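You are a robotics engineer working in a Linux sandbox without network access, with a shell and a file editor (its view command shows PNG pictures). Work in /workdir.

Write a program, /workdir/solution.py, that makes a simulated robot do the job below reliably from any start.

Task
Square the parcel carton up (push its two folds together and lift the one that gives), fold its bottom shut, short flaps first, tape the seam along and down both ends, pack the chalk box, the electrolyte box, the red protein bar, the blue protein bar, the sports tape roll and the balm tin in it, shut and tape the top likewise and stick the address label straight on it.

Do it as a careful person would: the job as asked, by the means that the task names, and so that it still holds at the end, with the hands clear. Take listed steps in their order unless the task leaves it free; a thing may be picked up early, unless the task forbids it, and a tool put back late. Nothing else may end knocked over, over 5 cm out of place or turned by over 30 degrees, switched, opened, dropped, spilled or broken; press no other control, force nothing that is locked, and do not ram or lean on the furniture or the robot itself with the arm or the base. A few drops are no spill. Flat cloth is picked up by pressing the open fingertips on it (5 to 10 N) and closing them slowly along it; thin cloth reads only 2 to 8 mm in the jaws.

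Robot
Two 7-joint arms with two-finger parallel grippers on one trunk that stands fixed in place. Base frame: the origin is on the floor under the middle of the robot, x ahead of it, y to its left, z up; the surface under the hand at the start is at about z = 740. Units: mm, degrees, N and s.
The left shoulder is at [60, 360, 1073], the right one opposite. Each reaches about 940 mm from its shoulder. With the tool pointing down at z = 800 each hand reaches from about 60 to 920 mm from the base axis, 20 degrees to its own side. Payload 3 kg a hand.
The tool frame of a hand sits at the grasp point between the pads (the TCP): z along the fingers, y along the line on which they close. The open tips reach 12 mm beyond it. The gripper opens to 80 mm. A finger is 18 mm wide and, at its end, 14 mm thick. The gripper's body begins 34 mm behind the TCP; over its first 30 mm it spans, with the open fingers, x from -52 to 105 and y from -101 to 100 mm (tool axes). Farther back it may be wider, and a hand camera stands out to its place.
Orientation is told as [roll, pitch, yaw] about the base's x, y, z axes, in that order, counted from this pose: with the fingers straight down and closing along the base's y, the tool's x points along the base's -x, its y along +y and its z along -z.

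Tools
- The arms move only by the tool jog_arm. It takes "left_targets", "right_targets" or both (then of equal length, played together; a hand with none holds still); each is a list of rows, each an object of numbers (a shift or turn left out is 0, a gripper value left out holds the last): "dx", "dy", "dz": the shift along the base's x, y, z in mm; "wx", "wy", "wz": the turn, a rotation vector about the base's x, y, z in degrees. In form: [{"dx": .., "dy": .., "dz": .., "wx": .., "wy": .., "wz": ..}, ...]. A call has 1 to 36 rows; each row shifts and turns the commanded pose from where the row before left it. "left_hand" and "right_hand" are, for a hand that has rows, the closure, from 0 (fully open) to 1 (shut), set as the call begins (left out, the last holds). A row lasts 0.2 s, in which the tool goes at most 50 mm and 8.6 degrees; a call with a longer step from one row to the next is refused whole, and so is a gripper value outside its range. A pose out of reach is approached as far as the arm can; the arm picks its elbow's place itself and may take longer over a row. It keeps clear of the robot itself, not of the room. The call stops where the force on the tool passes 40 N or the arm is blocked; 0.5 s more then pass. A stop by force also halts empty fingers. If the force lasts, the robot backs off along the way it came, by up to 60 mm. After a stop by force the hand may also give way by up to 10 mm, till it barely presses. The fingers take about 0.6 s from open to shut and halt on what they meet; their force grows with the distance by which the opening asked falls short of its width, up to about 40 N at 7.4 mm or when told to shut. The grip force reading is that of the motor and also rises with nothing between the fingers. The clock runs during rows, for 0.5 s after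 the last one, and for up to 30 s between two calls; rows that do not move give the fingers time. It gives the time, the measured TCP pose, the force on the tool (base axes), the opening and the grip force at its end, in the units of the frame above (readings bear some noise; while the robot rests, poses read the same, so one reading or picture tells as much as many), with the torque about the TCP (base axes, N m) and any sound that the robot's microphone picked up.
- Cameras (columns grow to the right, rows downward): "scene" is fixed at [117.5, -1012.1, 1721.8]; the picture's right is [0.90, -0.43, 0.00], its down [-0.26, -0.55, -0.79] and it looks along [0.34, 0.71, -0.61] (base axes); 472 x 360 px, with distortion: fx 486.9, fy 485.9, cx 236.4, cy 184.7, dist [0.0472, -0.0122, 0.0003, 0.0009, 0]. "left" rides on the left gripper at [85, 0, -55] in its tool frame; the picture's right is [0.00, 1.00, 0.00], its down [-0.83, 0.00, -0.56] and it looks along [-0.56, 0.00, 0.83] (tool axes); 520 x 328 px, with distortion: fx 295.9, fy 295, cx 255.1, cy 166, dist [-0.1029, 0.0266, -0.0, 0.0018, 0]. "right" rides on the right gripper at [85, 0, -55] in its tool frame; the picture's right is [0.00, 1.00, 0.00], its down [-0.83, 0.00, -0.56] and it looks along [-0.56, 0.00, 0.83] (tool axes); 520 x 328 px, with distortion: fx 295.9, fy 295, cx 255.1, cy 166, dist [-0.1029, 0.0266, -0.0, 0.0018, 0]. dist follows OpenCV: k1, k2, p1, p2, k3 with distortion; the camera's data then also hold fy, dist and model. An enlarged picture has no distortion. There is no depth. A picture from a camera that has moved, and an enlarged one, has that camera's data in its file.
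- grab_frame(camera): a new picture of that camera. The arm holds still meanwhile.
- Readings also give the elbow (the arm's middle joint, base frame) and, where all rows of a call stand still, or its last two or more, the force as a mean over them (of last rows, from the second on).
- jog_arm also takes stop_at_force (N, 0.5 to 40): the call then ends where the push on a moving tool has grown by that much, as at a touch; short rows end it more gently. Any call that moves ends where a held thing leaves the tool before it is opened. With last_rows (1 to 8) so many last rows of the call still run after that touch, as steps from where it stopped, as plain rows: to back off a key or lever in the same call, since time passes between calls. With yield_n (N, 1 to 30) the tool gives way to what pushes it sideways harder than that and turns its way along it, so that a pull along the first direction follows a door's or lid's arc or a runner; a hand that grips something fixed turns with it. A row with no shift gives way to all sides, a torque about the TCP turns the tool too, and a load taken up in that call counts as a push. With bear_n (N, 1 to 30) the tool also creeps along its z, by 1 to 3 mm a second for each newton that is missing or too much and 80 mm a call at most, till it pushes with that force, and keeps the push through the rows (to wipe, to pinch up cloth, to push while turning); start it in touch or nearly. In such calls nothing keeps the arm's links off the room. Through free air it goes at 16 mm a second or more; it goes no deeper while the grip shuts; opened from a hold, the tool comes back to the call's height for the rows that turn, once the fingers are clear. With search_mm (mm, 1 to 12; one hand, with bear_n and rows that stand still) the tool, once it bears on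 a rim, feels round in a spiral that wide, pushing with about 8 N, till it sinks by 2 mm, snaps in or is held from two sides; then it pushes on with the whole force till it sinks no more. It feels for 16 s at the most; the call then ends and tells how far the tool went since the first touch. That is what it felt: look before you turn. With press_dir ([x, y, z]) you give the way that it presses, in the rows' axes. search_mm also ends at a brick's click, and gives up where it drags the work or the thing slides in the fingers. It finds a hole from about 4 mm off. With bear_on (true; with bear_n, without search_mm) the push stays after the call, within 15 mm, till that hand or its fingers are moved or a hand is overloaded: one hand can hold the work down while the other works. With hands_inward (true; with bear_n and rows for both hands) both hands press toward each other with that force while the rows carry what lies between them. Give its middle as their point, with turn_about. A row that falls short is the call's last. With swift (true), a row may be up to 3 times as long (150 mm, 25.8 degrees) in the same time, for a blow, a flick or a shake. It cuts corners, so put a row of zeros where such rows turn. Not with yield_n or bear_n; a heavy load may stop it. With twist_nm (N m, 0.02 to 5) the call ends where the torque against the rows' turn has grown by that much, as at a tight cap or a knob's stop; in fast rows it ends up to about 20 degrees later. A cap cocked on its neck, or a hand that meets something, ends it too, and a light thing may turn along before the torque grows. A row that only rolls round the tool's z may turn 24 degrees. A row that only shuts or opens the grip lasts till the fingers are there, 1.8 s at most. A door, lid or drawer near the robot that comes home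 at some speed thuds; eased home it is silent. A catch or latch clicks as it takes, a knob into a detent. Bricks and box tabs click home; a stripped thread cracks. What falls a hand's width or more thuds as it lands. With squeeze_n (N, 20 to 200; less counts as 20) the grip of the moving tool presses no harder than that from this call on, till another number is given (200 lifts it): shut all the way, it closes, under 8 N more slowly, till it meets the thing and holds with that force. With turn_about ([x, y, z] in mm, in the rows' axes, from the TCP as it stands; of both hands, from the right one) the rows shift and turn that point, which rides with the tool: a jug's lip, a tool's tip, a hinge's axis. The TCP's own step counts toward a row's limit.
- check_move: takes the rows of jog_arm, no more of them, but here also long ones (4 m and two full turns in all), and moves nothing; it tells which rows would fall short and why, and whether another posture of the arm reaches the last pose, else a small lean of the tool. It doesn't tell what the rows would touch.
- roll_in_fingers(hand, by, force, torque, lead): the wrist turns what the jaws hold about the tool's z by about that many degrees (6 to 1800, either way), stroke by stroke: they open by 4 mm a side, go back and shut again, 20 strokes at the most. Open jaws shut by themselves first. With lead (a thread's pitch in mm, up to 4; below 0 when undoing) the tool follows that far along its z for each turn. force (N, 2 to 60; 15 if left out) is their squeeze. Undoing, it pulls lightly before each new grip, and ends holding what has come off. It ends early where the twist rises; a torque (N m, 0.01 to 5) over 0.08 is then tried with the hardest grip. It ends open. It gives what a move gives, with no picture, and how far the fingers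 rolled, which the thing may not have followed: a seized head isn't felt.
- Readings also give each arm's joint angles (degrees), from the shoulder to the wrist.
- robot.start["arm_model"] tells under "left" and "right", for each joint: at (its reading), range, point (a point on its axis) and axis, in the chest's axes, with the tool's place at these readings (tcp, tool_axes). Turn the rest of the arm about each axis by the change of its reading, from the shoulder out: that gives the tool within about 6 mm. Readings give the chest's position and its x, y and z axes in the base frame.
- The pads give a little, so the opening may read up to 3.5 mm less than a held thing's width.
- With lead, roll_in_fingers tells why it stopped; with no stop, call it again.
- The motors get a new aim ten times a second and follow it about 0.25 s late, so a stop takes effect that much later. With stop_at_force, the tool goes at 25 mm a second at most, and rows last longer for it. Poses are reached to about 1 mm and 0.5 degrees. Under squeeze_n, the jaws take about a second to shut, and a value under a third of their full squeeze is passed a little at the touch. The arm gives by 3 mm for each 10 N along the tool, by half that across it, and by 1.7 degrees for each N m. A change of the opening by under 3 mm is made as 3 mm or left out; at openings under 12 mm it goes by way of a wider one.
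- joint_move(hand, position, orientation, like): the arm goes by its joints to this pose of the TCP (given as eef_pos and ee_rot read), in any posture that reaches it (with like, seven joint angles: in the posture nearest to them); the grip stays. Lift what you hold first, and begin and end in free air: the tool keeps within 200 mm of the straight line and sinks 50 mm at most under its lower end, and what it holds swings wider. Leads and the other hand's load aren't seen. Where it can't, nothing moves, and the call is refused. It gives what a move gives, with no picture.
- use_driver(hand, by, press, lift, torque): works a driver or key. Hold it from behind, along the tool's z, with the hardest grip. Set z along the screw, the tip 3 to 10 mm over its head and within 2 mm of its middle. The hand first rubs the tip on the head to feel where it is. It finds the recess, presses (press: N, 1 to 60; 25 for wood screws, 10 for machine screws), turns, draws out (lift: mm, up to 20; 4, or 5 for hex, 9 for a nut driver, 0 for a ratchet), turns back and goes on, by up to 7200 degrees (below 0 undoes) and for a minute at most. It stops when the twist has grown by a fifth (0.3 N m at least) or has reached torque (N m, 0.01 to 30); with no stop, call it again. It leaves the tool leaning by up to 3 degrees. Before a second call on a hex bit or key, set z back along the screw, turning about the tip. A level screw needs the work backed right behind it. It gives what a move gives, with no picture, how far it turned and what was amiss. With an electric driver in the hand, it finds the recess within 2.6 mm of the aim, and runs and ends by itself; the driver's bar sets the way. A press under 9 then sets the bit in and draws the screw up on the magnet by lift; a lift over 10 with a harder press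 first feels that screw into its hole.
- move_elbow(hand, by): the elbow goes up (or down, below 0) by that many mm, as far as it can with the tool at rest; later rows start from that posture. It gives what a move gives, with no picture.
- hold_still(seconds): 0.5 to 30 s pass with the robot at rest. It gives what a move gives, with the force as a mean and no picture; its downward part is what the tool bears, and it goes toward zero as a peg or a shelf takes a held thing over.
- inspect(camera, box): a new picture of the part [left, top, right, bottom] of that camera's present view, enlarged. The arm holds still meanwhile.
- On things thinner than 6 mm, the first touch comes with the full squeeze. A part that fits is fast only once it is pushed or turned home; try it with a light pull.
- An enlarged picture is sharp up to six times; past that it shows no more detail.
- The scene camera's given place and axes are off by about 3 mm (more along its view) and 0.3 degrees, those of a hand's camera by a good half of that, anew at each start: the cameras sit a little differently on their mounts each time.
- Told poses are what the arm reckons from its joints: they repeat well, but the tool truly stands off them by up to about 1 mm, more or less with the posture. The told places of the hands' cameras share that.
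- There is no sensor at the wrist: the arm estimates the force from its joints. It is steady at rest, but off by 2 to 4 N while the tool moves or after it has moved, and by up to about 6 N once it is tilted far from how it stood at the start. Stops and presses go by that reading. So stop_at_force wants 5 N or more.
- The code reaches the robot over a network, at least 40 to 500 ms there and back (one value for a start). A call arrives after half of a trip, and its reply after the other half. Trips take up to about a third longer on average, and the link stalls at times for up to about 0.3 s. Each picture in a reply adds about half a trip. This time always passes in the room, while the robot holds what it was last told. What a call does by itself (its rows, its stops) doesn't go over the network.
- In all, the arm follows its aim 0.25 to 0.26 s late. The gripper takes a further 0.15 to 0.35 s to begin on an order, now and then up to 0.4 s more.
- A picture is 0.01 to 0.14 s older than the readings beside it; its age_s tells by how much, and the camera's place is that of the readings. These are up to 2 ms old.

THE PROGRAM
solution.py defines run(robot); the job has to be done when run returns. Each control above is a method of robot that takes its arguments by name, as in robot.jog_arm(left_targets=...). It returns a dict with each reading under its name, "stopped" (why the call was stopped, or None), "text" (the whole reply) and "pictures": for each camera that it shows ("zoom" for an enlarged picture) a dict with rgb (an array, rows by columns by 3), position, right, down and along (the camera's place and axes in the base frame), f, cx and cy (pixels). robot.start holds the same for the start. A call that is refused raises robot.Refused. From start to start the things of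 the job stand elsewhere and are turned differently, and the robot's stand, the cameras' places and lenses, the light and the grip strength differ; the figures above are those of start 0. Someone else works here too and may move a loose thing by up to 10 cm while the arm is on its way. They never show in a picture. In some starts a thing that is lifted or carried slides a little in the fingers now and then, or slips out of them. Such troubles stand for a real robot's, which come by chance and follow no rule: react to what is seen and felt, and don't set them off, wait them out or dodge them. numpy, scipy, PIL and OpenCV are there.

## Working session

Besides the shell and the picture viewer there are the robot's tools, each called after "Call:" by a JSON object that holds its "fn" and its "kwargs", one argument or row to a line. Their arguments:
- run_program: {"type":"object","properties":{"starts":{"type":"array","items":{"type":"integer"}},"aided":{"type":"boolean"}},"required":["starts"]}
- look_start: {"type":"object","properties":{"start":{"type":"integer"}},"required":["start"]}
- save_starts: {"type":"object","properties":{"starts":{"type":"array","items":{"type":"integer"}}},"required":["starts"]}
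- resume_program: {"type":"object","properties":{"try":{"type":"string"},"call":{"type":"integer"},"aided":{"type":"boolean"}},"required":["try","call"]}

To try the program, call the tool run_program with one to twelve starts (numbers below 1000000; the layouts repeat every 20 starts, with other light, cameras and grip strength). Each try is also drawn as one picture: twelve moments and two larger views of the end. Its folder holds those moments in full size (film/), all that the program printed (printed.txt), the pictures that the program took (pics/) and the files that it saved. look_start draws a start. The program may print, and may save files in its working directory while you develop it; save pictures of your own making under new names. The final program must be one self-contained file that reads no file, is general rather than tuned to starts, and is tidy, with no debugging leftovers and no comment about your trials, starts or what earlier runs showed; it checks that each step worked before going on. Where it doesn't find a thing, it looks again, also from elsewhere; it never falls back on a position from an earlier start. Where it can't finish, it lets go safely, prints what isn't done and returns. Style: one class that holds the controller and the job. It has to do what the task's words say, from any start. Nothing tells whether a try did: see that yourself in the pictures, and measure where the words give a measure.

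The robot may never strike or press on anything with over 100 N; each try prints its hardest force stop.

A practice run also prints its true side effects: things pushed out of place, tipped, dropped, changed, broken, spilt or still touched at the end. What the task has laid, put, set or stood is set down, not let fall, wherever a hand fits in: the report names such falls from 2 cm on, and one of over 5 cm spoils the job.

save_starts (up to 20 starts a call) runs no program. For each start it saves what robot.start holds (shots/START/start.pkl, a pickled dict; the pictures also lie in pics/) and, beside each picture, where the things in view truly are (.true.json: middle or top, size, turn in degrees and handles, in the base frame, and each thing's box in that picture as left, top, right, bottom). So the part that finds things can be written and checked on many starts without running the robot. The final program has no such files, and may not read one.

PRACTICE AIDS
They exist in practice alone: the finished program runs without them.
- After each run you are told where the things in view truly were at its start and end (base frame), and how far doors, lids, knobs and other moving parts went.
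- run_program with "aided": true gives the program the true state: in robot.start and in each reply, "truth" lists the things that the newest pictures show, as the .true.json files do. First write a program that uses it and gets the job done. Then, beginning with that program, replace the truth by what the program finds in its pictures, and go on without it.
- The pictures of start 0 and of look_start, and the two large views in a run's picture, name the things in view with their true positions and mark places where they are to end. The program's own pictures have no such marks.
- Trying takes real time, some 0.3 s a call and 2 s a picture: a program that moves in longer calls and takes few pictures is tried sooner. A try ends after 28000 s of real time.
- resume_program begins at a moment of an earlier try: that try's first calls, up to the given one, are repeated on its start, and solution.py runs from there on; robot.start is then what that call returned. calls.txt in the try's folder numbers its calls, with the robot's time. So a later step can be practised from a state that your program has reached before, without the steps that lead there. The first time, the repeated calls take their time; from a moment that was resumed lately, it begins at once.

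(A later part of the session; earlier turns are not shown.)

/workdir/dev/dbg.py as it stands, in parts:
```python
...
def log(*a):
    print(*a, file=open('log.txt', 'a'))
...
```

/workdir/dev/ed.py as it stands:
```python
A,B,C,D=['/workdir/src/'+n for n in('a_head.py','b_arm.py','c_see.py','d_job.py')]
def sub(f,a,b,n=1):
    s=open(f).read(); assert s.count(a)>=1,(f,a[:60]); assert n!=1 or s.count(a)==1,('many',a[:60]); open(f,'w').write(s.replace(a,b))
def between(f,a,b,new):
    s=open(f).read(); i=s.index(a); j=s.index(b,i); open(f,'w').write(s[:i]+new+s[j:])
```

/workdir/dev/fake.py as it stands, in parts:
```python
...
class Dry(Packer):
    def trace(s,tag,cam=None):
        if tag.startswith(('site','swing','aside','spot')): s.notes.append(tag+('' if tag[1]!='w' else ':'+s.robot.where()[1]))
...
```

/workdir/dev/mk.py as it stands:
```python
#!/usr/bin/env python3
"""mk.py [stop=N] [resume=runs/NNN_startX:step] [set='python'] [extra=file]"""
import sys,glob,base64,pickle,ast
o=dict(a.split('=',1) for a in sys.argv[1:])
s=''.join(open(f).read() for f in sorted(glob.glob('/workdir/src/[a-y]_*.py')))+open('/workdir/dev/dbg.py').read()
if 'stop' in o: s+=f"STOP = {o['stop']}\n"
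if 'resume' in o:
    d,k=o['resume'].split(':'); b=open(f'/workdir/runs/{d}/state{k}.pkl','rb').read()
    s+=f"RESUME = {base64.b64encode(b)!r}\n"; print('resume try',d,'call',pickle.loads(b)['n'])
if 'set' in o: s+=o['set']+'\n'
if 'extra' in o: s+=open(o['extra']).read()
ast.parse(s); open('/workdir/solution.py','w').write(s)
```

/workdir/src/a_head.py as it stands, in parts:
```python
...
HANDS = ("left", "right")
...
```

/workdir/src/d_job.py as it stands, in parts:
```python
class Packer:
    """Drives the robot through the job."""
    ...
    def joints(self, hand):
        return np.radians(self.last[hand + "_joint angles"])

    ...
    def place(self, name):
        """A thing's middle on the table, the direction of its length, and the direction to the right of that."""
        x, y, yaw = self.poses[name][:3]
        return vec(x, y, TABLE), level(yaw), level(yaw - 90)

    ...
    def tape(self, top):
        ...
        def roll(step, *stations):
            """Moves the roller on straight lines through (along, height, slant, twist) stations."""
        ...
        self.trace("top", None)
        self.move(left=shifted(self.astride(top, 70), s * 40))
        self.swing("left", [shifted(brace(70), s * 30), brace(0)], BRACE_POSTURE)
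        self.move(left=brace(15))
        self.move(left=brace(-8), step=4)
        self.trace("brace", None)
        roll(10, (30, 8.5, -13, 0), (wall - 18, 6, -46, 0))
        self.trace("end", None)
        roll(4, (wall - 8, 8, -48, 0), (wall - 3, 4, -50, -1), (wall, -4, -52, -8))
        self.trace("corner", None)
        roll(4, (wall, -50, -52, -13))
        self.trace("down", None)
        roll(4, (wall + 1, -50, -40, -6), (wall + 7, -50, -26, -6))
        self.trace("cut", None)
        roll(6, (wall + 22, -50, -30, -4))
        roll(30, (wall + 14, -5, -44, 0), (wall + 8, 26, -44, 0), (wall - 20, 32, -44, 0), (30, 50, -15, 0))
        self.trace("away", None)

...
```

Call:
{"fn": "run_program", "kwargs": {
  "starts": [42,47,57,59,41,60],
  "aided": true
}}

```text
start 42: the program ran to its end; ended at 898 s after 473 calls; force stops 0; side effects: none; picture: runs/084_start42/film.png
truly, at the start (base frame, mm): parcel carton middle [638.0, 65.0, 742.0], turned -90.0 degrees; chalk box middle [781.0, 230.0, 757.0], turned -137.0 degrees; parcel carton inside top [593.0, 65.0, 828.0], turned -90.0 degrees; electrolyte box middle [664.0, 394.0, 753.0], turned -116.0 degrees; red protein bar middle [500.0, 233.0, 749.0], turned -135.0 degrees; blue protein bar middle [462.0, 345.0, 749.0], turned 85.0 degrees; sports tape roll middle [777.0, 352.0, 752.0], turned -139.0 degrees; balm tin middle [608.0, 276.0, 751.0], turned 174.0 degrees; address label middle [713.0, -465.0, 815.0], turned -90.0 degrees; parcel carton back wall middle [638.0, -105.0, 752.0], turned to 178.0 degrees (shut 90.0, open 0.0); parcel carton back bottom flap middle [544.0, -105.0, 752.0], turned to 0.0 degrees (shut 90.0, open 0.0); parcel carton back top flap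 middle [732.0, -105.0, 752.0], turned to 0.0 degrees (shut 90.0, open 0.0); red tape gun middle [637.0, -306.0, 769.0], turned 2.0 degrees; parcel carton front bottom flap middle [544.0, 65.0, 742.0], turned to 0.0 degrees (shut 90.0, open 0.0); parcel carton left wall middle [638.0, 100.0, 749.0], turned to 2.0 degrees (shut 90.0, open 0.0); parcel carton front top flap middle [732.0, 65.0, 742.0], turned to 0.0 degrees (shut 90.0, open 0.0)
truly, at the end (base frame, mm): parcel carton middle [505.0, -51.0, 876.0], turned -63.0 degrees; chalk box middle [783.0, 243.0, 757.0], turned -139.0 degrees; parcel carton inside top [583.0, -11.0, 921.0], turned -63.0 degrees; electrolyte box middle [664.0, 394.0, 753.0], turned -116.0 degrees; red protein bar middle [500.0, 233.0, 749.0], turned -135.0 degrees; blue protein bar middle [462.0, 345.0, 749.0], turned 85.0 degrees; sports tape roll middle [777.0, 352.0, 752.0], turned -139.0 degrees; address label middle [713.0, -465.0, 815.0], turned -90.0 degrees; parcel carton left bottom flap middle [547.0, 59.0, 923.0], turned to 90.0 degrees (shut 90.0, open 0.0); parcel carton left wall middle [528.0, 97.0, 876.0], turned to 89.9 degrees (shut 90.0, open 0.0); parcel carton right bottom flap middle [619.0, -82.0, 923.0], turned to 90.0 degrees (shut 90.0, open 0.0); parcel carton front bottom flap middle [544.0, -31.0, 927.0], turned to 90.3 degrees (shut 90.0, open 0.0); parcel carton right wall middle [638.0, -120.0, 876.0], turned to 89.9 degrees (shut 90.0, open 0.0); parcel carton back bottom flap middle [622.0, 8.0, 927.0], turned to 90.3 degrees (shut 90.0, open 0.0)
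truly, parts that move: parcel carton back wall turns from 90 (shut) to 0 (open) degrees: 178 at the start, 46.9 to 178 on the way, 90.1 at the end; parcel carton back bottom flap turns from 90 (shut) to 0 (open) degrees: 0 at the start, -2.1 to 90.3 on the way, 90.3 at the end; parcel carton back top flap turns from 90 (shut) to 0 (open) degrees: 0 at the start, 0 to 1.1 on the way, 1.1 at the end; parcel carton front bottom flap turns from 90 (shut) to 0 (open) degrees: 0 at the start, -1.9 to 90.3 on the way, 90.3 at the end; parcel carton left wall turns from 90 (shut) to 0 (open) degrees: 2 at the start, 2 to 133.1 on the way, 89.9 at the end; parcel carton front top flap turns from 90 (shut) to 0 (open) degrees: 0 at the start, -0.5 to 1.3 on the way, -0 at the end; parcel carton right wall turns from 90 (shut) to 0 (open) degrees: 2 at the start, 2 to 133.1 on the way, 89.9 at the end; parcel carton right top flap turns from 90 (shut) to 0 (open) degrees: -0 at the start, -0 to -0 on the way, -0 at the end
Trouble in trying to tape the bottom: the strip is not whole
Trouble in trying to tape the bottom: the strip is not whole
Trouble in trying to tape the bottom: stopped in row 6 (right hand): the held thing left the tool; the commanded pose is now the measured one
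Trouble in trying to tape the bottom: the strip is not whole
Not done: tape the bottom, turn the carton over, pack the chalk box, pack the electrolyte box, pack the red protein bar, pack the blue protein bar, pack the sports tape roll, pack the balm tin, fold the top shut, tape the top, take the label, stick the label on.

start 47: the program ran to its end; ended at 946 s after 496 calls; force stops 0; side effects: none; picture: runs/084_start47/film.png
truly, at the start (base frame, mm): parcel carton middle [456.0, 113.0, 742.0], turned -87.0 degrees; chalk box middle [623.0, 224.0, 757.0], turned 122.0 degrees; parcel carton inside top [411.0, 110.0, 828.0], turned -87.0 degrees; electrolyte box middle [390.0, 329.0, 753.0], turned 46.0 degrees; red protein bar middle [302.0, 433.0, 749.0], turned 143.0 degrees; blue protein bar middle [395.0, 511.0, 749.0], turned -84.0 degrees; sports tape roll middle [633.0, 379.0, 752.0], turned -94.0 degrees; balm tin middle [520.0, 412.0, 751.0], turned -19.0 degrees; address label middle [458.0, -406.0, 815.0], turned -94.0 degrees; parcel carton back top flap middle [558.0, -52.0, 752.0], turned to 0.0 degrees (shut 90.0, open 0.0); leaflet middle [785.0, 82.0, 873.0], turned -89.0 degrees; parcel carton back wall middle [465.0, -57.0, 752.0], turned to 178.0 degrees (shut 90.0, open 0.0); parcel carton right wall middle [467.0, -92.0, 745.0], turned to 2.0 degrees (shut 90.0, open 0.0); parcel carton front top flap middle [549.0, 118.0, 742.0], turned to 0.0 degrees (shut 90.0, open 0.0); parcel carton left top flap middle [544.0, 152.0, 749.0], turned to 0.0 degrees (shut 90.0, open 0.0); red tape gun middle [474.0, -247.0, 769.0], turned -1.0 degrees
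truly, at the end (base frame, mm): parcel carton middle [413.0, -72.0, 876.0], turned -62.0 degrees; chalk box middle [623.0, 224.0, 757.0], turned 122.0 degrees; parcel carton inside top [490.0, -32.0, 921.0], turned -62.0 degrees; electrolyte box middle [385.0, 342.0, 753.0], turned 43.0 degrees; red protein bar middle [302.0, 433.0, 749.0], turned 143.0 degrees; blue protein bar middle [395.0, 511.0, 749.0], turned -84.0 degrees; sports tape roll middle [633.0, 379.0, 752.0], turned -94.0 degrees; balm tin middle [520.0, 412.0, 751.0], turned -19.0 degrees; address label middle [458.0, -406.0, 815.0], turned -94.0 degrees; parcel carton left bottom flap middle [453.0, 38.0, 923.0], turned to 90.0 degrees (shut 90.0, open 0.0); parcel carton left wall middle [433.0, 76.0, 876.0], turned to 89.8 degrees (shut 90.0, open 0.0); parcel carton right bottom flap middle [526.0, -102.0, 923.0], turned to 90.0 degrees (shut 90.0, open 0.0); parcel carton front bottom flap middle [451.0, -52.0, 927.0], turned to 90.3 degrees (shut 90.0, open 0.0); parcel carton right wall middle [546.0, -140.0, 876.0], turned to 89.8 degrees (shut 90.0, open 0.0); parcel carton back bottom flap middle [528.0, -12.0, 927.0], turned to 90.3 degrees (shut 90.0, open 0.0)
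truly, parts that move: parcel carton back top flap turns from 90 (shut) to 0 (open) degrees: 0 at the start, 0 to 0.9 on the way, 0.5 at the end; parcel carton back wall turns from 90 (shut) to 0 (open) degrees: 178 at the start, 46.9 to 178 on the way, 90.2 at the end; parcel carton right wall turns from 90 (shut) to 0 (open) degrees: 2 at the start, 2 to 133.1 on the way, 89.8 at the end; parcel carton front top flap turns from 90 (shut) to 0 (open) degrees: 0 at the start, -0.3 to 1.6 on the way, 0.5 at the end; parcel carton left top flap turns from 90 (shut) to 0 (open) degrees: 0 at the start, 0 to 0 on the way, -0 at the end; parcel carton left wall turns from 90 (shut) to 0 (open) degrees: 2 at the start, 2 to 133.1 on the way, 89.8 at the end; parcel carton right top flap turns from 90 (shut) to 0 (open) degrees: -0 at the start, -0 to -0 on the way, 0 at the end; parcel carton right bottom flap turns from 90 (shut) to 0 (open) degrees: -0 at the start, -0.4 to 120.1 on the way, 90 at the end
Trouble in trying to tape the bottom: the strip is not whole
Trouble in trying to tape the bottom: the strip is not whole
Trouble in trying to tape the bottom: the strip is not whole
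Trouble in trying to tape the bottom: the strip is not whole
Not done: tape the bottom, turn the carton over, pack the chalk box, pack the electrolyte box, pack the red protein bar, pack the blue protein bar, pack the sports tape roll, pack the balm tin, fold the top shut, tape the top, take the label, stick the label on.

start 57: the program ran to its end; ended at 907 s after 510 calls; force stops 0; side effects: none; picture: runs/084_start57/film.png
truly, at the start (base frame, mm): parcel carton middle [537.0, 99.0, 742.0], turned -93.0 degrees; chalk box middle [700.0, 521.0, 757.0], turned 96.0 degrees; parcel carton inside top [492.0, 101.0, 828.0], turned -93.0 degrees; electrolyte box middle [640.0, 416.0, 753.0], turned 168.0 degrees; red protein bar middle [500.0, 343.0, 749.0], turned -165.0 degrees; blue protein bar middle [442.0, 434.0, 749.0], turned -62.0 degrees; sports tape roll middle [656.0, 266.0, 752.0], turned -57.0 degrees; balm tin middle [532.0, 481.0, 751.0], turned 86.0 degrees; address label middle [645.0, -462.0, 815.0], turned -73.0 degrees; parcel carton back wall middle [527.0, -71.0, 752.0], turned to 178.0 degrees (shut 90.0, open 0.0); parcel carton back bottom flap middle [433.0, -65.0, 752.0], turned to 0.0 degrees (shut 90.0, open 0.0); parcel carton right bottom flap middle [435.0, -101.0, 745.0], turned to -0.0 degrees (shut 90.0, open 0.0); parcel carton right wall middle [525.0, -106.0, 745.0], turned to 2.0 degrees (shut 90.0, open 0.0); parcel carton back top flap middle [620.0, -76.0, 752.0], turned to 0.0 degrees (shut 90.0, open 0.0); parcel carton front bottom flap middle [443.0, 104.0, 742.0], turned to 0.0 degrees (shut 90.0, open 0.0); parcel carton left bottom flap middle [449.0, 139.0, 749.0], turned to 0.0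 degrees (shut 90.0, open 0.0)
truly, at the end (base frame, mm): parcel carton middle [428.0, -43.0, 876.0], turned -67.0 degrees; chalk box middle [700.0, 521.0, 757.0], turned 96.0 degrees; parcel carton inside top [508.0, -9.0, 921.0], turned -67.0 degrees; electrolyte box middle [640.0, 416.0, 753.0], turned 168.0 degrees; red protein bar middle [500.0, 343.0, 749.0], turned -165.0 degrees; blue protein bar middle [442.0, 434.0, 749.0], turned -62.0 degrees; sports tape roll middle [656.0, 266.0, 752.0], turned -57.0 degrees; balm tin middle [532.0, 481.0, 751.0], turned 86.0 degrees; address label middle [645.0, -462.0, 815.0], turned -73.0 degrees; parcel carton right bottom flap middle [539.0, -82.0, 923.0], turned to 90.0 degrees (shut 90.0, open 0.0); parcel carton left bottom flap middle [478.0, 63.0, 923.0], turned to 90.0 degrees (shut 90.0, open 0.0); parcel carton front bottom flap middle [468.0, -26.0, 927.0], turned to 90.3 degrees (shut 90.0, open 0.0); parcel carton left wall middle [461.0, 103.0, 876.0], turned to 89.9 degrees (shut 90.0, open 0.0); parcel carton right wall middle [555.0, -122.0, 876.0], turned to 89.9 degrees (shut 90.0, open 0.0); parcel carton back bottom flap middle [549.0, 8.0, 927.0], turned to 90.3 degrees (shut 90.0, open 0.0)
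truly, parts that move: parcel carton back wall turns from 90 (shut) to 0 (open) degrees: 178 at the start, 46.8 to 178 on the way, 90.1 at the end; parcel carton back bottom flap turns from 90 (shut) to 0 (open) degrees: 0 at the start, -2.2 to 90.3 on the way, 90.3 at the end; parcel carton right bottom flap turns from 90 (shut) to 0 (open) degrees: -0 at the start, -0.2 to 119.5 on the way, 90 at the end; parcel carton right wall turns from 90 (shut) to 0 (open) degrees: 2 at the start, 2 to 133.2 on the way, 89.9 at the end; parcel carton back top flap turns from 90 (shut) to 0 (open) degrees: 0 at the start, -0.5 to 1.7 on the way, 0.2 at the end; parcel carton front bottom flap turns from 90 (shut) to 0 (open) degrees: 0 at the start, -1.9 to 90.3 on the way, 90.3 at the end; parcel carton left bottom flap turns from 90 (shut) to 0 (open) degrees: 0 at the start, -0.2 to 119.7 on the way, 90 at the end; parcel carton left wall turns from 90 (shut) to 0 (open) degrees: 2 at the start, 2 to 133.2 on the way, 89.9 at the end
Trouble in trying to tape the bottom: right hand out of reach, approached as far as the arm can: row 2 (row 2: the arm would meet the other arm; short by 4.0 mm and 0.0 degrees)
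Trouble in trying to tape the bottom: stopped in row 5 (right hand): the held thing left the tool; the commanded pose is now the measured one
Trouble in trying to tape the bottom: stopped in row 4 (right hand): the arm was blocked (forearm on something outside); the commanded pose is now the measured one
Trouble in trying to tape the bottom: stopped in row 4 (right hand): the arm was blocked (forearm on something outside); the commanded pose is now the measured one
Not done: tape the bottom, turn the carton over, pack the chalk box, pack the electrolyte box, pack the red protein bar, pack the blue protein bar, pack the sports tape roll, pack the balm tin, fold the top shut, tape the top, take the label, stick the label on.

start 59: the program ran to its end; ended at 843 s after 472 calls; force stops 0; side effects: none; picture: runs/084_start59/film.png
truly, at the start (base frame, mm): parcel carton middle [531.0, 112.0, 742.0], turned -79.0 degrees; chalk box middle [749.0, 205.0, 757.0], turned -147.0 degrees; parcel carton inside top [488.0, 103.0, 828.0], turned -79.0 degrees; electrolyte box middle [423.0, 409.0, 753.0], turned 93.0 degrees; red protein bar middle [402.0, 268.0, 749.0], turned -124.0 degrees; blue protein bar middle [639.0, 383.0, 749.0], turned -178.0 degrees; balm tin middle [533.0, 442.0, 751.0], turned 87.0 degrees; address label middle [655.0, -490.0, 815.0], turned -85.0 degrees; leaflet middle [839.0, -98.0, 873.0], turned -92.0 degrees; parcel carton back top flap middle [657.0, -36.0, 752.0], turned to 0.0 degrees (shut 90.0, open 0.0); parcel carton right top flap middle [660.0, -71.0, 745.0], turned to -0.0 degrees (shut 90.0, open 0.0); parcel carton back wall middle [565.0, -55.0, 752.0], turned to 178.0 degrees (shut 90.0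, open 0.0); parcel carton right wall middle [572.0, -89.0, 745.0], turned to 2.0 degrees (shut 90.0, open 0.0); parcel carton left wall middle [524.0, 146.0, 749.0], turned to 2.0 degrees (shut 90.0, open 0.0); parcel carton left bottom flap middle [436.0, 129.0, 749.0], turned to 0.0 degrees (shut 90.0, open 0.0); parcel carton front top flap middle [623.0, 130.0, 742.0], turned to 0.0 degrees (shut 90.0, open 0.0)
truly, at the end (base frame, mm): parcel carton middle [416.0, -74.0, 876.0], turned -62.0 degrees; chalk box middle [749.0, 205.0, 757.0], turned -147.0 degrees; parcel carton inside top [492.0, -33.0, 921.0], turned -62.0 degrees; electrolyte box middle [423.0, 409.0, 753.0], turned 93.0 degrees; red protein bar middle [402.0, 268.0, 749.0], turned -124.0 degrees; blue protein bar middle [639.0, 383.0, 749.0], turned -178.0 degrees; sports tape roll middle [336.0, 393.0, 752.0], turned -133.0 degrees; balm tin middle [533.0, 442.0, 751.0], turned 87.0 degrees; address label middle [655.0, -490.0, 815.0], turned -85.0 degrees; parcel carton left bottom flap middle [455.0, 36.0, 923.0], turned to 90.0 degrees (shut 90.0, open 0.0); parcel carton left wall middle [435.0, 74.0, 876.0], turned to 89.9 degrees (shut 90.0, open 0.0); parcel carton right bottom flap middle [529.0, -103.0, 923.0], turned to 90.0 degrees (shut 90.0, open 0.0); parcel carton front bottom flap middle [454.0, -54.0, 927.0], turned to 90.3 degrees (shut 90.0, open 0.0); parcel carton right wall middle [550.0, -141.0, 876.0], turned to 89.9 degrees (shut 90.0, open 0.0); parcel carton back bottom flap middle [531.0, -13.0, 927.0], turned to 90.3 degrees (shut 90.0, open 0.0)
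truly, parts that move: parcel carton back top flap turns from 90 (shut) to 0 (open) degrees: 0 at the start, 0 to 0.4 on the way, 0.4 at the end; parcel carton right top flap turns from 90 (shut) to 0 (open) degrees: -0 at the start, -0 to -0 on the way, -0 at the end; parcel carton back wall turns from 90 (shut) to 0 (open) degrees: 178 at the start, 47.6 to 178 on the way, 90.1 at the end; parcel carton right wall turns from 90 (shut) to 0 (open) degrees: 2 at the start, 2 to 132.4 on the way, 89.9 at the end; parcel carton left wall turns from 90 (shut) to 0 (open) degrees: 2 at the start, 2 to 132.4 on the way, 89.9 at the end; parcel carton left bottom flap turns from 90 (shut) to 0 (open) degrees: 0 at the start, 0 to 120 on the way, 90 at the end; parcel carton front top flap turns from 90 (shut) to 0 (open) degrees: 0 at the start, -2.4 to 1.4 on the way, -0.2 at the end; parcel carton left top flap turns from 90 (shut) to 0 (open) degrees: 0 at the start, 0 to 0 on the way, 0 at the end
Trouble in trying to tape the bottom: the strip is not whole
Trouble in trying to tape the bottom: the strip is not whole
Trouble in trying to tape the bottom: the strip is not whole
Trouble in trying to tape the bottom: the strip is not whole
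Not done: tape the bottom, turn the carton over, pack the chalk box, pack the electrolyte box, pack the red protein bar, pack the blue protein bar, pack the sports tape roll, pack the balm tin, fold the top shut, tape the top, take the label, stick the label on.

start 41: the program ran to its end; ended at 839 s after 493 calls; force stops 0; side effects: none; picture: runs/084_start41/film.png
truly, at the start (base frame, mm): parcel carton middle [546.0, 3.0, 742.0], turned -90.0 degrees; chalk box middle [511.0, 180.0, 757.0], turned -9.0 degrees; parcel carton inside top [501.0, 3.0, 828.0], turned -90.0 degrees; electrolyte box middle [708.0, 193.0, 753.0], turned 92.0 degrees; red protein bar middle [404.0, 189.0, 749.0], turned 68.0 degrees; blue protein bar middle [753.0, 55.0, 749.0], turned 24.0 degrees; sports tape roll middle [513.0, 303.0, 752.0], turned 113.0 degrees; balm tin middle [510.0, 398.0, 751.0], turned 117.0 degrees; address label middle [661.0, -542.0, 815.0], turned -101.0 degrees; parcel carton back top flap middle [639.0, -167.0, 752.0], turned to 0.0 degrees (shut 90.0, open 0.0); parcel carton right top flap middle [635.0, -202.0, 745.0], turned to -0.0 degrees (shut 90.0, open 0.0); parcel carton back wall middle [545.0, -167.0, 752.0], turned to 178.0 degrees (shut 90.0, open 0.0); parcel carton right wall middle [545.0, -202.0, 745.0], turned to 2.0 degrees (shut 90.0, open 0.0); parcel carton back bottom flap middle [451.0, -166.0, 752.0], turned to 0.0 degrees (shut 90.0, open 0.0); parcel carton right bottom flap middle [455.0, -202.0, 745.0], turned to -0.0 degrees (shut 90.0, open 0.0); parcel carton front top flap middle [639.0, 3.0, 742.0], turned to 0.0 degrees (shut 90.0, open 0.0)
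truly, at the end (base frame, mm): parcel carton middle [436.0, -101.0, 876.0], turned -62.0 degrees; chalk box middle [512.0, 193.0, 757.0], turned -4.0 degrees; parcel carton inside top [512.0, -61.0, 921.0], turned -62.0 degrees; electrolyte box middle [708.0, 193.0, 753.0], turned 92.0 degrees; blue protein bar middle [753.0, 55.0, 749.0], turned 24.0 degrees; sports tape roll middle [513.0, 303.0, 752.0], turned 113.0 degrees; balm tin middle [510.0, 398.0, 751.0], turned 117.0 degrees; address label middle [661.0, -542.0, 815.0], turned -101.0 degrees; parcel carton left bottom flap middle [476.0, 9.0, 923.0], turned to 90.0 degrees (shut 90.0, open 0.0); parcel carton left wall middle [456.0, 47.0, 876.0], turned to 89.7 degrees (shut 90.0, open 0.0); parcel carton right bottom flap middle [549.0, -130.0, 923.0], turned to 90.0 degrees (shut 90.0, open 0.0); parcel carton front bottom flap middle [474.0, -81.0, 927.0], turned to 90.3 degrees (shut 90.0, open 0.0); parcel carton right wall middle [570.0, -169.0, 876.0], turned to 89.7 degrees (shut 90.0, open 0.0); parcel carton back bottom flap middle [551.0, -41.0, 927.0], turned to 90.3 degrees (shut 90.0, open 0.0)
truly, parts that move: parcel carton back top flap turns from 90 (shut) to 0 (open) degrees: 0 at the start, 0 to 1.2 on the way, 1.2 at the end; parcel carton right top flap turns from 90 (shut) to 0 (open) degrees: -0 at the start, -0 to -0 on the way, 0 at the end; parcel carton back wall turns from 90 (shut) to 0 (open) degrees: 178 at the start, 47.5 to 178 on the way, 90.3 at the end; parcel carton right wall turns from 90 (shut) to 0 (open) degrees: 2 at the start, 2 to 132.5 on the way, 89.7 at the end; parcel carton back bottom flap turns from 90 (shut) to 0 (open) degrees: 0 at the start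, -2.1 to 90.3 on the way, 90.3 at the end; parcel carton right bottom flap turns from 90 (shut) to 0 (open) degrees: -0 at the start, -0 to 120.3 on the way, 90 at the end; parcel carton front top flap turns from 90 (shut) to 0 (open) degrees: 0 at the start, -0.7 to 0.9 on the way, -0.4 at the end; parcel carton left wall turns from 90 (shut) to 0 (open) degrees: 2 at the start, 2 to 132.5 on the way, 89.7 at the end
Trouble in trying to tape the bottom: the strip is not whole
Trouble in trying to tape the bottom: the strip is not whole
Trouble in trying to tape the bottom: the strip is not whole
Trouble in trying to tape the bottom: the strip is not whole
Not done: tape the bottom, turn the carton over, pack the chalk box, pack the electrolyte box, pack the red protein bar, pack the blue protein bar, pack the sports tape roll, pack the balm tin, fold the top shut, tape the top, take the label, stick the label on.

start 60: the program ran to its end; ended at 774 s after 463 calls; force stops 0; side effects: none; picture: runs/084_start60/film.png
truly, at the start (base frame, mm): parcel carton middle [511.0, 104.0, 742.0], turned -73.0 degrees; chalk box middle [691.0, 191.0, 757.0], turned -91.0 degrees; parcel carton inside top [469.0, 90.0, 828.0], turned -73.0 degrees; electrolyte box middle [543.0, 334.0, 753.0], turned 51.0 degrees; red protein bar middle [706.0, 300.0, 749.0], turned -167.0 degrees; blue protein bar middle [786.0, 417.0, 749.0], turned -5.0 degrees; sports tape roll middle [580.0, 469.0, 752.0], turned 17.0 degrees; balm tin middle [642.0, 392.0, 751.0], turned 94.0 degrees; address label middle [665.0, -468.0, 815.0], turned -75.0 degrees; parcel carton back top flap middle [651.0, -31.0, 752.0], turned to 0.0 degrees (shut 90.0, open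 0.0); parcel carton back wall middle [562.0, -59.0, 752.0], turned to 178.0 degrees (shut 90.0, open 0.0); parcel carton front top flap middle [601.0, 131.0, 742.0], turned to 0.0 degrees (shut 90.0, open 0.0); parcel carton back bottom flap middle [472.0, -86.0, 752.0], turned to 0.0 degrees (shut 90.0, open 0.0); parcel carton left top flap middle [587.0, 164.0, 749.0], turned to 0.0 degrees (shut 90.0, open 0.0); parcel carton left wall middle [501.0, 137.0, 749.0], turned to 2.0 degrees (shut 90.0, open 0.0); parcel carton front bottom flap middle [422.0, 76.0, 742.0], turned to 0.0 degrees (shut 90.0, open 0.0)
truly, at the end (base frame, mm): parcel carton middle [507.0, -33.0, 876.0], turned -58.0 degrees; chalk box middle [691.0, 191.0, 757.0], turned -91.0 degrees; parcel carton inside top [580.0, 14.0, 921.0], turned -58.0 degrees; electrolyte box middle [543.0, 334.0, 753.0], turned 51.0 degrees; red protein bar middle [706.0, 300.0, 749.0], turned -167.0 degrees; blue protein bar middle [786.0, 417.0, 749.0], turned -5.0 degrees; sports tape roll middle [580.0, 469.0, 752.0], turned 17.0 degrees; balm tin middle [642.0, 392.0, 751.0], turned 94.0 degrees; address label middle [665.0, -468.0, 815.0], turned -75.0 degrees; parcel carton left bottom flap middle [539.0, 80.0, 923.0], turned to 90.0 degrees (shut 90.0, open 0.0); parcel carton left wall middle [516.0, 117.0, 876.0], turned to 89.9 degrees (shut 90.0, open 0.0); parcel carton front bottom flap middle [543.0, -10.0, 927.0], turned to 90.3 degrees (shut 90.0, open 0.0); parcel carton right bottom flap middle [622.0, -53.0, 923.0], turned to 90.0 degrees (shut 90.0, open 0.0)
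truly, parts that move: parcel carton back top flap turns from 90 (shut) to 0 (open) degrees: 0 at the start, 0 to 0.4 on the way, 0.4 at the end; parcel carton back wall turns from 90 (shut) to 0 (open) degrees: 178 at the start, 46.9 to 178 on the way, 90.1 at the end; parcel carton front top flap turns from 90 (shut) to 0 (open) degrees: 0 at the start, -1.7 to 1.1 on the way, -0.6 at the end; parcel carton back bottom flap turns from 90 (shut) to 0 (open) degrees: 0 at the start, -2.4 to 90.3 on the way, 90.3 at the end; parcel carton left top flap turns from 90 (shut) to 0 (open) degrees: 0 at the start, 0 to 0 on the way, 0 at the end; parcel carton left wall turns from 90 (shut) to 0 (open) degrees: 2 at the start, 2 to 133.1 on the way, 89.9 at the end; parcel carton front bottom flap turns from 90 (shut) to 0 (open) degrees: 0 at the start, -1.9 to 90.3 on the way, 90.3 at the end; parcel carton right wall turns from 90 (shut) to 0 (open) degrees: 2 at the start, 2 to 133.1 on the way, 89.9 at the end
Trouble in trying to tape the bottom: right hand out of reach, approached as far as the arm can: row 1 (row 1: the arm would meet the other arm; short by 4.0 mm and 0.0 degrees)
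Trouble in trying to tape the bottom: the strip is not whole
Trouble in trying to tape the bottom: the strip is not whole
Trouble in trying to tape the bottom: the strip is not whole
Not done: tape the bottom, turn the carton over, pack the chalk box, pack the electrolyte box, pack the red protein bar, pack the blue protein bar, pack the sports tape roll, pack the balm tin, fold the top shut, tape the top, take the label, stick the label on.
```

```bash
cd /workdir && for s in 42 47 57 59 41 60; do echo "== $s"; awk '/== tape the bottom/{f=1} f' runs/084_start$s/log.txt | grep -E "^[0-9]+ (lifted|inhand|wall|up|over|felt|top|brace|end|corner|down|cut|away|tape)|TROUB" | head -15 | sed -E 's/#[0-9]+ t[0-9]+ //; s/L \[[^]]*\] o[0-9.]+ m[0-9]+ //' | cut -c1-170; done
```

```text
== 42
48 lifted aside 0  R [1,-2,-5] T[0.18,0.02,0.18] o22.1 g21 m32
49 inhand 0.98 [ 2.6  0.7 -0.2] [502, -52, 876] -64.0 90  R [-1,-4,-6] T[0.21,-0.61,0.41] o22.1 m44
50 wall  R [2,-7,-5] T[-0.5,-0.86,0.32] o23.1 m26 rip
51 up  R [1,-8,-3] T[-0.02,-0.8,0.71] o24.4 m31 rip, rip
52 over  R [0,-4,-6] T[0.37,-0.8,0.59] o22.1 m36
53 felt 9.0  R [0,-5,0] T[0.75,-0.48,0.61] o22.1 m35
54 top  R [1,-5,1] T[0.68,-0.57,0.59] o22.1 m32 rip, rip
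55 brace  R [0,-5,2] T[0.8,-0.29,0.56] o22.1 m32
56 end  R [1,-4,2] T[-0.34,-1.07,0.66] o22.4 m46 rip, rip, rip
57 corner  R [2,-3,-6] T[0.47,-0.51,0.75] o22.1 m43
58 down  R [1,-3,1] T[-0.64,-1.36,0.73] o24.8 m39 rip
59 cut  R [1,-2,7] T[-1.1,-1.18,0.49] o32.3 m40 rip
60 away  R [0,-4,-5] T[0.54,-0.55,0.66] o22.1 m40
62 tape 0 0 0 2 79 78 78 79 79 80 80 81 81 80 82 82 83 83 83 | 69 66 67 69 59 58 59 61 62 64 64 65 66 67 68 68 70 70 73 [502, -52, 876] -64.0 90  R [0,-1,0] T[0.25,-0.29,
TROUBLE seal:1170 Trouble('the strip is not whole')
== 47
55 lifted aside 0  R [0,2,-5] T[-0.51,0.22,0.11] o21.9 g38 m45
56 inhand 0.98 [0.9 0.9 0.4] [410, -75, 876] -62.0 90  R [-2,2,-5] T[-0.37,-0.09,0.05] o21.9 m34
57 wall  R [2,-4,-5] T[-1.52,-0.65,0.12] o22.4 m20 rip
58 up  R [0,-5,0] T[-0.73,-0.65,0.01] o23.2 m23 rip, rip
59 over  R [-1,0,-6] T[-0.23,-0.19,0.08] o21.9 m27
60 felt 9.0  R [0,1,2] T[0.15,0.08,0.21] o21.9 m26
61 top  R [0,2,7] T[-0.21,-0.01,-0.1] o21.9 m27 rip, rip
62 brace  R [0,1,4] T[-0.05,-0.04,0.02] o21.9 m27 rip
63 end  R [0,1,4] T[-1.35,-0.47,0.06] o21.9 m44 rip, rip, rip
64 corner  R [0,0,-4] T[-0.43,0.12,0.35] o21.9 m52
65 down  R [-1,2,5] T[-1.88,-0.91,0.37] o23.8 m49 rip
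66 cut  R [-1,2,12] T[-2.13,-1.03,0.25] o30.8 m32 rip
67 away  R [-2,1,-5] T[-0.25,-0.15,-0.03] o21.9 m31
69 tape 0 2 -1 1 81 81 79 81 81 80 79 81 79 81 81 80 81 81 83 | 42 42 42 41 56 57 58 60 62 62 65 65 67 68 69 71 72 72 73 [411, -73, 876] -62.0 90  R [0,0,0] T[-0.07,0.07,
TROUBLE seal:1170 Trouble('the strip is not whole')
== 57
48 lifted aside 0  R [0,-2,-5] T[0.37,0.15,0.03] o22.1 g29 m27
49 inhand 0.98 [ 0.1 -0.   0.3] [455, -33, 876] -63.0 90  R [-2,-2,-6] T[0.38,-0.11,-0.09] o22.1 m42
50 wall  R [2,-6,-8] T[-0.37,-1.02,-0.27] o23.1 m26 rip
51 up  R [3,-5,-6] T[-0.64,-0.6,-0.15] o24.8 m28 rip, rip
52 over  R [-1,-2,-6] T[0.48,-0.25,0.17] o22.1 m35 rip
53 felt 9.0  R [0,-3,2] T[0.81,-0.17,0.15] o22.1 m34
54 top  R [-1,-4,3] T[0.85,-0.33,-0.02] o22.1 m29 rip, rip
55 brace  R [-1,-2,1] T[0.91,-0.18,-0.05] o22.1 m29
56 end  R [-3,-3,0] T[-0.37,-0.79,0.05] o22.1 m49 rip, rip, rip
57 corner  R [-2,-3,-5] T[0.51,-0.28,0.42] o21.8 m47
TROUBLE seal:1168 tape:1285 roll:1253 _move2:1579 Trouble('right hand out of reach, approached as far as the arm can: row 2 (row 2: the arm would meet the other arm; shor
63 lifted aside 0  R [-2,0,-4] T[-0.07,0.15,-0.14] o21.8 g29 m27 snap
64 inhand 0.78 [  6.5  -2.1 -10.3] [461, -38, 876] -63.0 90  R [-1,-1,-8] T[0.23,-0.13,-0.21] o21.8 m43
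65 wall  R [0,-4,-7] T[-0.13,-0.41,-0.24] o22.5 m25
66 up  R [-2,0,-7] T[0.38,-0.2,-0.16] o21.8 m28
== 59
46 lifted aside 0  R [1,0,-5] T[-0.14,0.22,-0.1] o22.1 g36 m13
47 inhand 0.98 [0.9 0.2 0.3] [407, -75, 876] -62.0 90  R [0,0,-5] T[-0.12,-0.07,-0.09] o22.1 m34
48 wall  R [4,-5,-3] T[-1.24,-0.47,0.04] o22.7 m19 rip
49 up  R [4,-7,-3] T[-1.19,-0.63,-0.09] o24.2 m22 rip, rip
50 over  R [1,-1,-3] T[-0.12,0.1,0.16] o22.1 m27 rip
51 felt 7.5  R [0,-1,5] T[0.13,-0.05,0.11] o22.1 m26
52 top  R [1,-2,8] T[0.36,0.04,0.0] o22.1 m26 rip, rip
53 brace  R [2,0,5] T[0.3,0.16,-0.05] o22.1 m26
54 end  R [0,-2,5] T[-1.01,-0.43,0.07] o22.1 m45 rip, rip, rip
55 corner  R [0,0,-2] T[-0.08,0.14,-0.17] o22.1 m53
56 down  R [0,3,8] T[-1.35,-0.42,0.03] o24.3 m49 rip
57 cut  R [0,2,12] T[-1.7,-0.58,-0.08] o31.8 m31 rip
58 away  R [0,1,-5] T[-0.13,-0.02,-0.05] o22.1 m31 snap
60 tape 0 -0 1 3 82 83 83 84 82 83 84 84 83 84 85 85 86 85 85 | 52 49 51 53 57 57 59 60 62 63 64 66 67 69 70 71 72 73 74 [409, -74, 876] -62.0 90  R [0,2,0] T[-0.33,-0.11
TROUBLE seal:1170 Trouble('the strip is not whole')
== 41
48 lifted aside 0  R [2,-1,-3] T[0.1,0.5,-0.1] o21.9 g22 m14
49 inhand 0.98 [ 2.5 -0.1 -0.5] [432, -104, 876] -62.0 90  R [2,0,-2] T[-0.1,0.11,0.08] o21.9 m38
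50 wall  R [4,-3,-3] T[-0.86,-0.16,-0.11] o23.2 m25 rip
51 up  R [3,-3,0] T[-0.42,-0.27,-0.19] o24.8 m29 rip, rip
52 over  R [1,2,-3] T[-0.01,0.03,-0.11] o21.9 m33
53 felt 9.0  R [2,0,4] T[0.16,0.2,0.01] o21.9 m32
54 top  R [3,-1,5] T[0.23,0.25,0.14] o21.9 m29 rip, rip
55 brace  R [2,1,4] T[0.24,0.3,-0.07] o21.9 m29
56 end  R [3,0,2] T[-0.36,-0.02,-0.06] o22.4 m41 rip, rip, rip
57 corner  R [1,0,-3] T[0.23,0.18,0.01] o21.9 m48
58 down  R [1,1,5] T[-0.82,-0.44,0.02] o24.6 m48 rip
59 cut  R [1,1,8] T[-1.28,-0.48,-0.07] o32.7 m28
60 away  R [4,-1,-3] T[0.04,0.3,0.08] o22.1 m31
62 tape 0 -1 0 4 81 83 85 83 81 83 85 87 87 84 85 85 86 83 86 | 63 57 58 59 54 55 56 59 59 62 63 63 64 66 68 68 70 71 71 [432, -103, 876] -62.0 90  R [0,0,0] T[0.14,-0.09
TROUBLE seal:1170 Trouble('the strip is not whole')
== 60
48 lifted aside 0  R [2,2,-4] T[-0.05,0.48,-0.07] o21.9 g29 m32
49 inhand 0.98 [-0.  -0.2  0.3] [469, -27, 876] -62.0 90  R [6,-1,-2] T[-0.21,-0.08,0.22] o21.9 m43
50 wall  R [9,-7,-1] T[-0.69,-0.22,0.18] o23.0 m25 rip
51 up  R [9,-7,3] T[-0.91,-0.35,0.1] o24.3 m30 rip, rip
52 over  R [6,-1,-2] T[0.11,0.21,0.38] o21.9 m35
53 felt 9.0  R [7,-1,5] T[0.43,0.3,0.38] o21.9 m34
54 top  R [6,-3,8] T[0.38,0.19,0.19] o21.9 m30 rip, rip
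55 brace  R [7,-1,8] T[0.39,0.34,0.0] o21.9 m30
56 end  R [7,0,6] T[-0.8,-0.42,-0.15] o21.9 m48 rip, rip, rip
57 corner  R [6,0,-1] T[0.17,0.17,-0.01] o21.9 m45
TROUBLE seal:1168 tape:1285 roll:1253 _move2:1579 Trouble('right hand out of reach, approached as far as the arm can: row 1 (row 1: the arm would meet the other arm; shor
63 lifted aside 0  R [2,1,-5] T[-0.32,0.12,-0.21] o21.9 g29 m33 snap
64 inhand 0.98 [0.2 0.3 0.3] [507, -33, 876] -58.0 90  R [6,-1,-3] T[-0.04,0.0,0.21] o21.9 m40
65 wall  R [9,-6,-3] T[-0.83,-0.71,0.17] o23.2 m28 rip
66 up  R [8,-7,-1] T[-0.9,-0.57,0.18] o24.6 m33 rip
```

```bash
cd /workdir && ls runs/084_start59/t05[4-9]* runs/084_start59/t06[0-1]* runs/084_start59/s059*; python3 - <<'EOF'
from PIL import Image
d='/workdir/runs/084_start59/'
im=Image.open(d+'s059_carton.png'); print(im.size)
im.crop((0,0,1040,328)).resize((1560,492),Image.LANCZOS).save('/tmp/v.png')
EOF
```

```text
runs/084_start59/s059.pkl
runs/084_start59/s059_carton.png
runs/084_start59/t060_tape.json
runs/084_start59/t060_tape.png
runs/084_start59/t061_trouble.json
runs/084_start59/t061_trouble.png
(1040, 656)ls: cannot access 'runs/084_start59/t05[4-9]*': No such file or directory
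```

View /tmp/v.png

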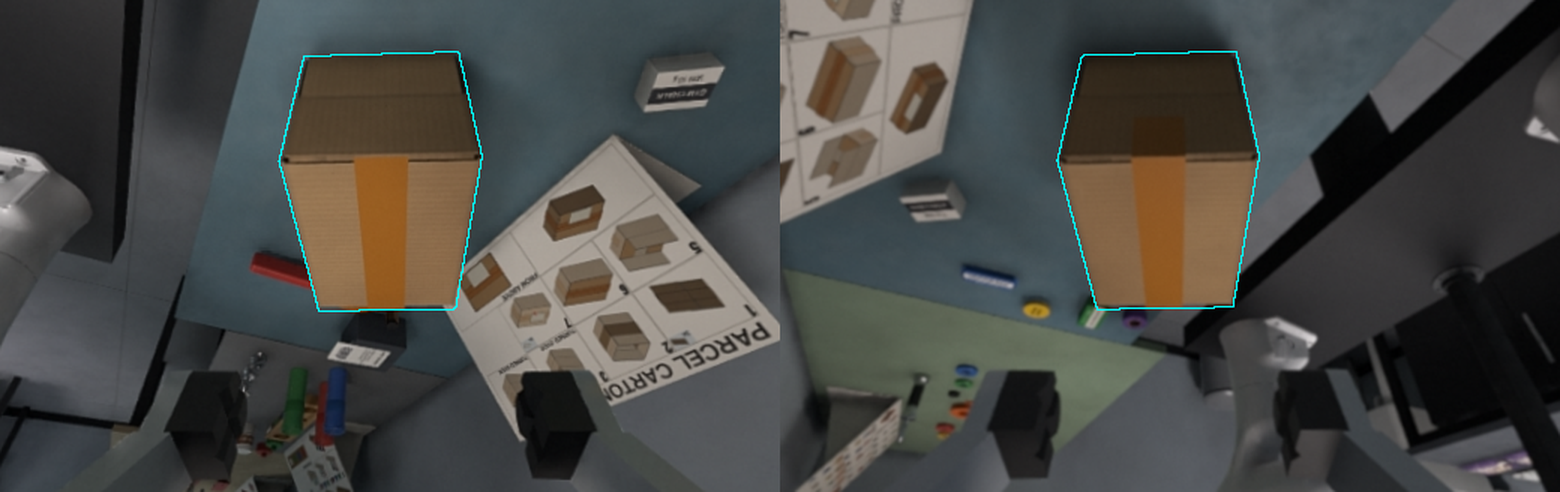

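```bash
cd /workdir && awk '/def tape\(self/{f=1} /def turn_over/{f=0} f' old/src10/d_job.py | tail -32; for s in 40 42 44 47 48 53; do echo $s; grep -E "^[0-9]+ (end|corner|down|cut)" runs/082_start$s/log.txt | head -4 | sed -E 's/#[0-9]+ t[0-9]+ //; s/L \[[^]]*\] o[0-9.]+ m[0-9]+ //'; done
```

```text
        roll(30, (-wall - 40, -48, 12), (-wall - 10, -48, 12))
        for depth in (4, 7, 10, 13, 16):
            roll(3, (-wall + depth, -48, 12))
            self.trace("wall %d" % depth, None)
            if " rip" in self.last["text"]:
                break
        else:
            raise Trouble("the tape does not catch on the wall")
        depth += 2
        roll(6, (-wall + depth, -46, 12), (-wall + depth, -12, 12))
        self.trace("up")
        roll(4, (-wall + depth - 2, 0, 12), (-wall + depth, 9, 12), (-wall + depth + 6, 11, 12), (-wall + 26, 10, 12))
        roll(12, (-20, 10, 5))
        self.trace("top")
        self.move(left=shifted(self.astride(top, 70), s * 40))
        self.swing("left", [shifted(brace(70), s * 30), brace(0)], BRACE_POSTURE)
        self.move(left=brace(15))
        self.move(left=brace(-8), step=4)
        self.trace("brace", None)
        roll(10, (wall - 14, 10, -46))
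        self.trace("end", None)
        roll(4, (wall - 7, 9, -48), (wall - 3, 4, -50), (wall - 6, -5, -50), (wall - 9, -15, -51))
        self.trace("corner", None)
        roll(6, (wall - 9, -48, -51))
        self.trace("down", None)
        roll(4, (wall - 7, -48, -40), (wall - 4, -48, -34))
        self.trace("cut", None)
        roll(10, (wall + 12, -48, -36), (wall + 12, 20, -36))
        roll(25, (wall - 10, 70, -36))

    # ---- turning over ----

40
54 end  R [-2,4,2] T[-0.06,0.15,-0.38] o21.8 m45 rip, rip
55 corner  R [-2,7,-4] T[0.67,0.15,-0.39] o22.2 m42 rip
56 down  R [-1,4,-2] T[0.58,0.25,0.01] o22.2 m40 rip
57 cut  R [-3,4,-4] T[0.42,0.2,-0.25] o22.4 m38 snap
42
56 end  R [1,-4,1] T[-0.2,-0.81,0.62] o22.1 m44 rip, rip, rip
57 corner  R [-2,-3,-6] T[0.95,-0.56,0.78] o22.8 m42 rip
58 down  R [0,-2,-6] T[0.77,-0.44,0.76] o22.8 m39
59 cut  R [-1,-2,-5] T[0.58,-0.56,0.52] o22.8 m39 snap
44
60 end  R [1,0,-2] T[0.22,0.27,-0.04] o22.0 m46 snap, rip, rip
61 corner  R [1,4,-3] T[0.82,0.49,0.09] o22.0 m48 rip
62 down  R [1,3,-2] T[0.62,0.42,0.31] o22.0 m45
63 cut  R [1,3,-3] T[0.63,0.62,-0.15] o22.3 m32 rip, snap
47
62 end  R [-3,2,0] T[-0.42,0.06,0.21] o21.9 m43 rip, rip, rip
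63 corner  R [-4,7,-3] T[0.43,0.34,0.07] o22.1 m44 rip
64 down  R [-3,7,-3] T[0.19,0.29,0.18] o22.1 m41 rip
65 cut  R [-4,6,-4] T[0.23,0.58,0.02] o22.1 m27 snap
48
55 end  R [-1,0,0] T[-0.14,0.25,0.3] o21.9 m46 rip, rip
56 corner  R [-3,3,-5] T[0.72,0.52,0.1] o22.1 m43 rip, rip
57 down  R [-3,3,-5] T[0.68,0.7,0.1] o22.1 m40 rip
58 cut  R [-2,2,-7] T[0.28,0.33,0.42] o22.1 m37 snap
53
```

```bash
cd /workdir && python3 - <<'EOF'
exec(open('/workdir/dev/ed.py').read())
sub(D,'''        roll(4, (wall - 8, 8, -48, 0), (wall - 3, 4, -50, -1), (wall, -4, -52, -8))
        self.trace("corner", None)
        roll(4, (wall, -50, -52, -13))
''','''        roll(4, (wall - 7, 8, -48, 0), (wall - 2, 3, -48, 0), (wall, -8, -47.5, -3), (wall, -15, -47.5, -6))
        self.trace("corner", None)
        roll(4, (wall, -50, -47.5, -10))
''')
EOF
cat > dev/x2.py <<'EOF'
_t0 = Packer.trace
def _t1(self, tag, cam='scene'):
    _t0(self, tag, cam)
    if tag == 'down':
        s = self.place('carton')[1]
        r = self.robot.check_move(right_targets=[dict(dx=4 * s[0], dy=4 * s[1])] * 20)
        log('   check', self.place('carton')[0][:2].round(), r['text'][:160].replace('\n', ' '), *[np.degrees(self.joints(h)).round().astype(int).tolist() for h in HANDS])
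Packer.trace = _t1
EOF
python3 dev/mk.py stop=6 set='TORQUE=("right",); MAXT=0' extra=dev/x2.py
```

```text
(no output)
```

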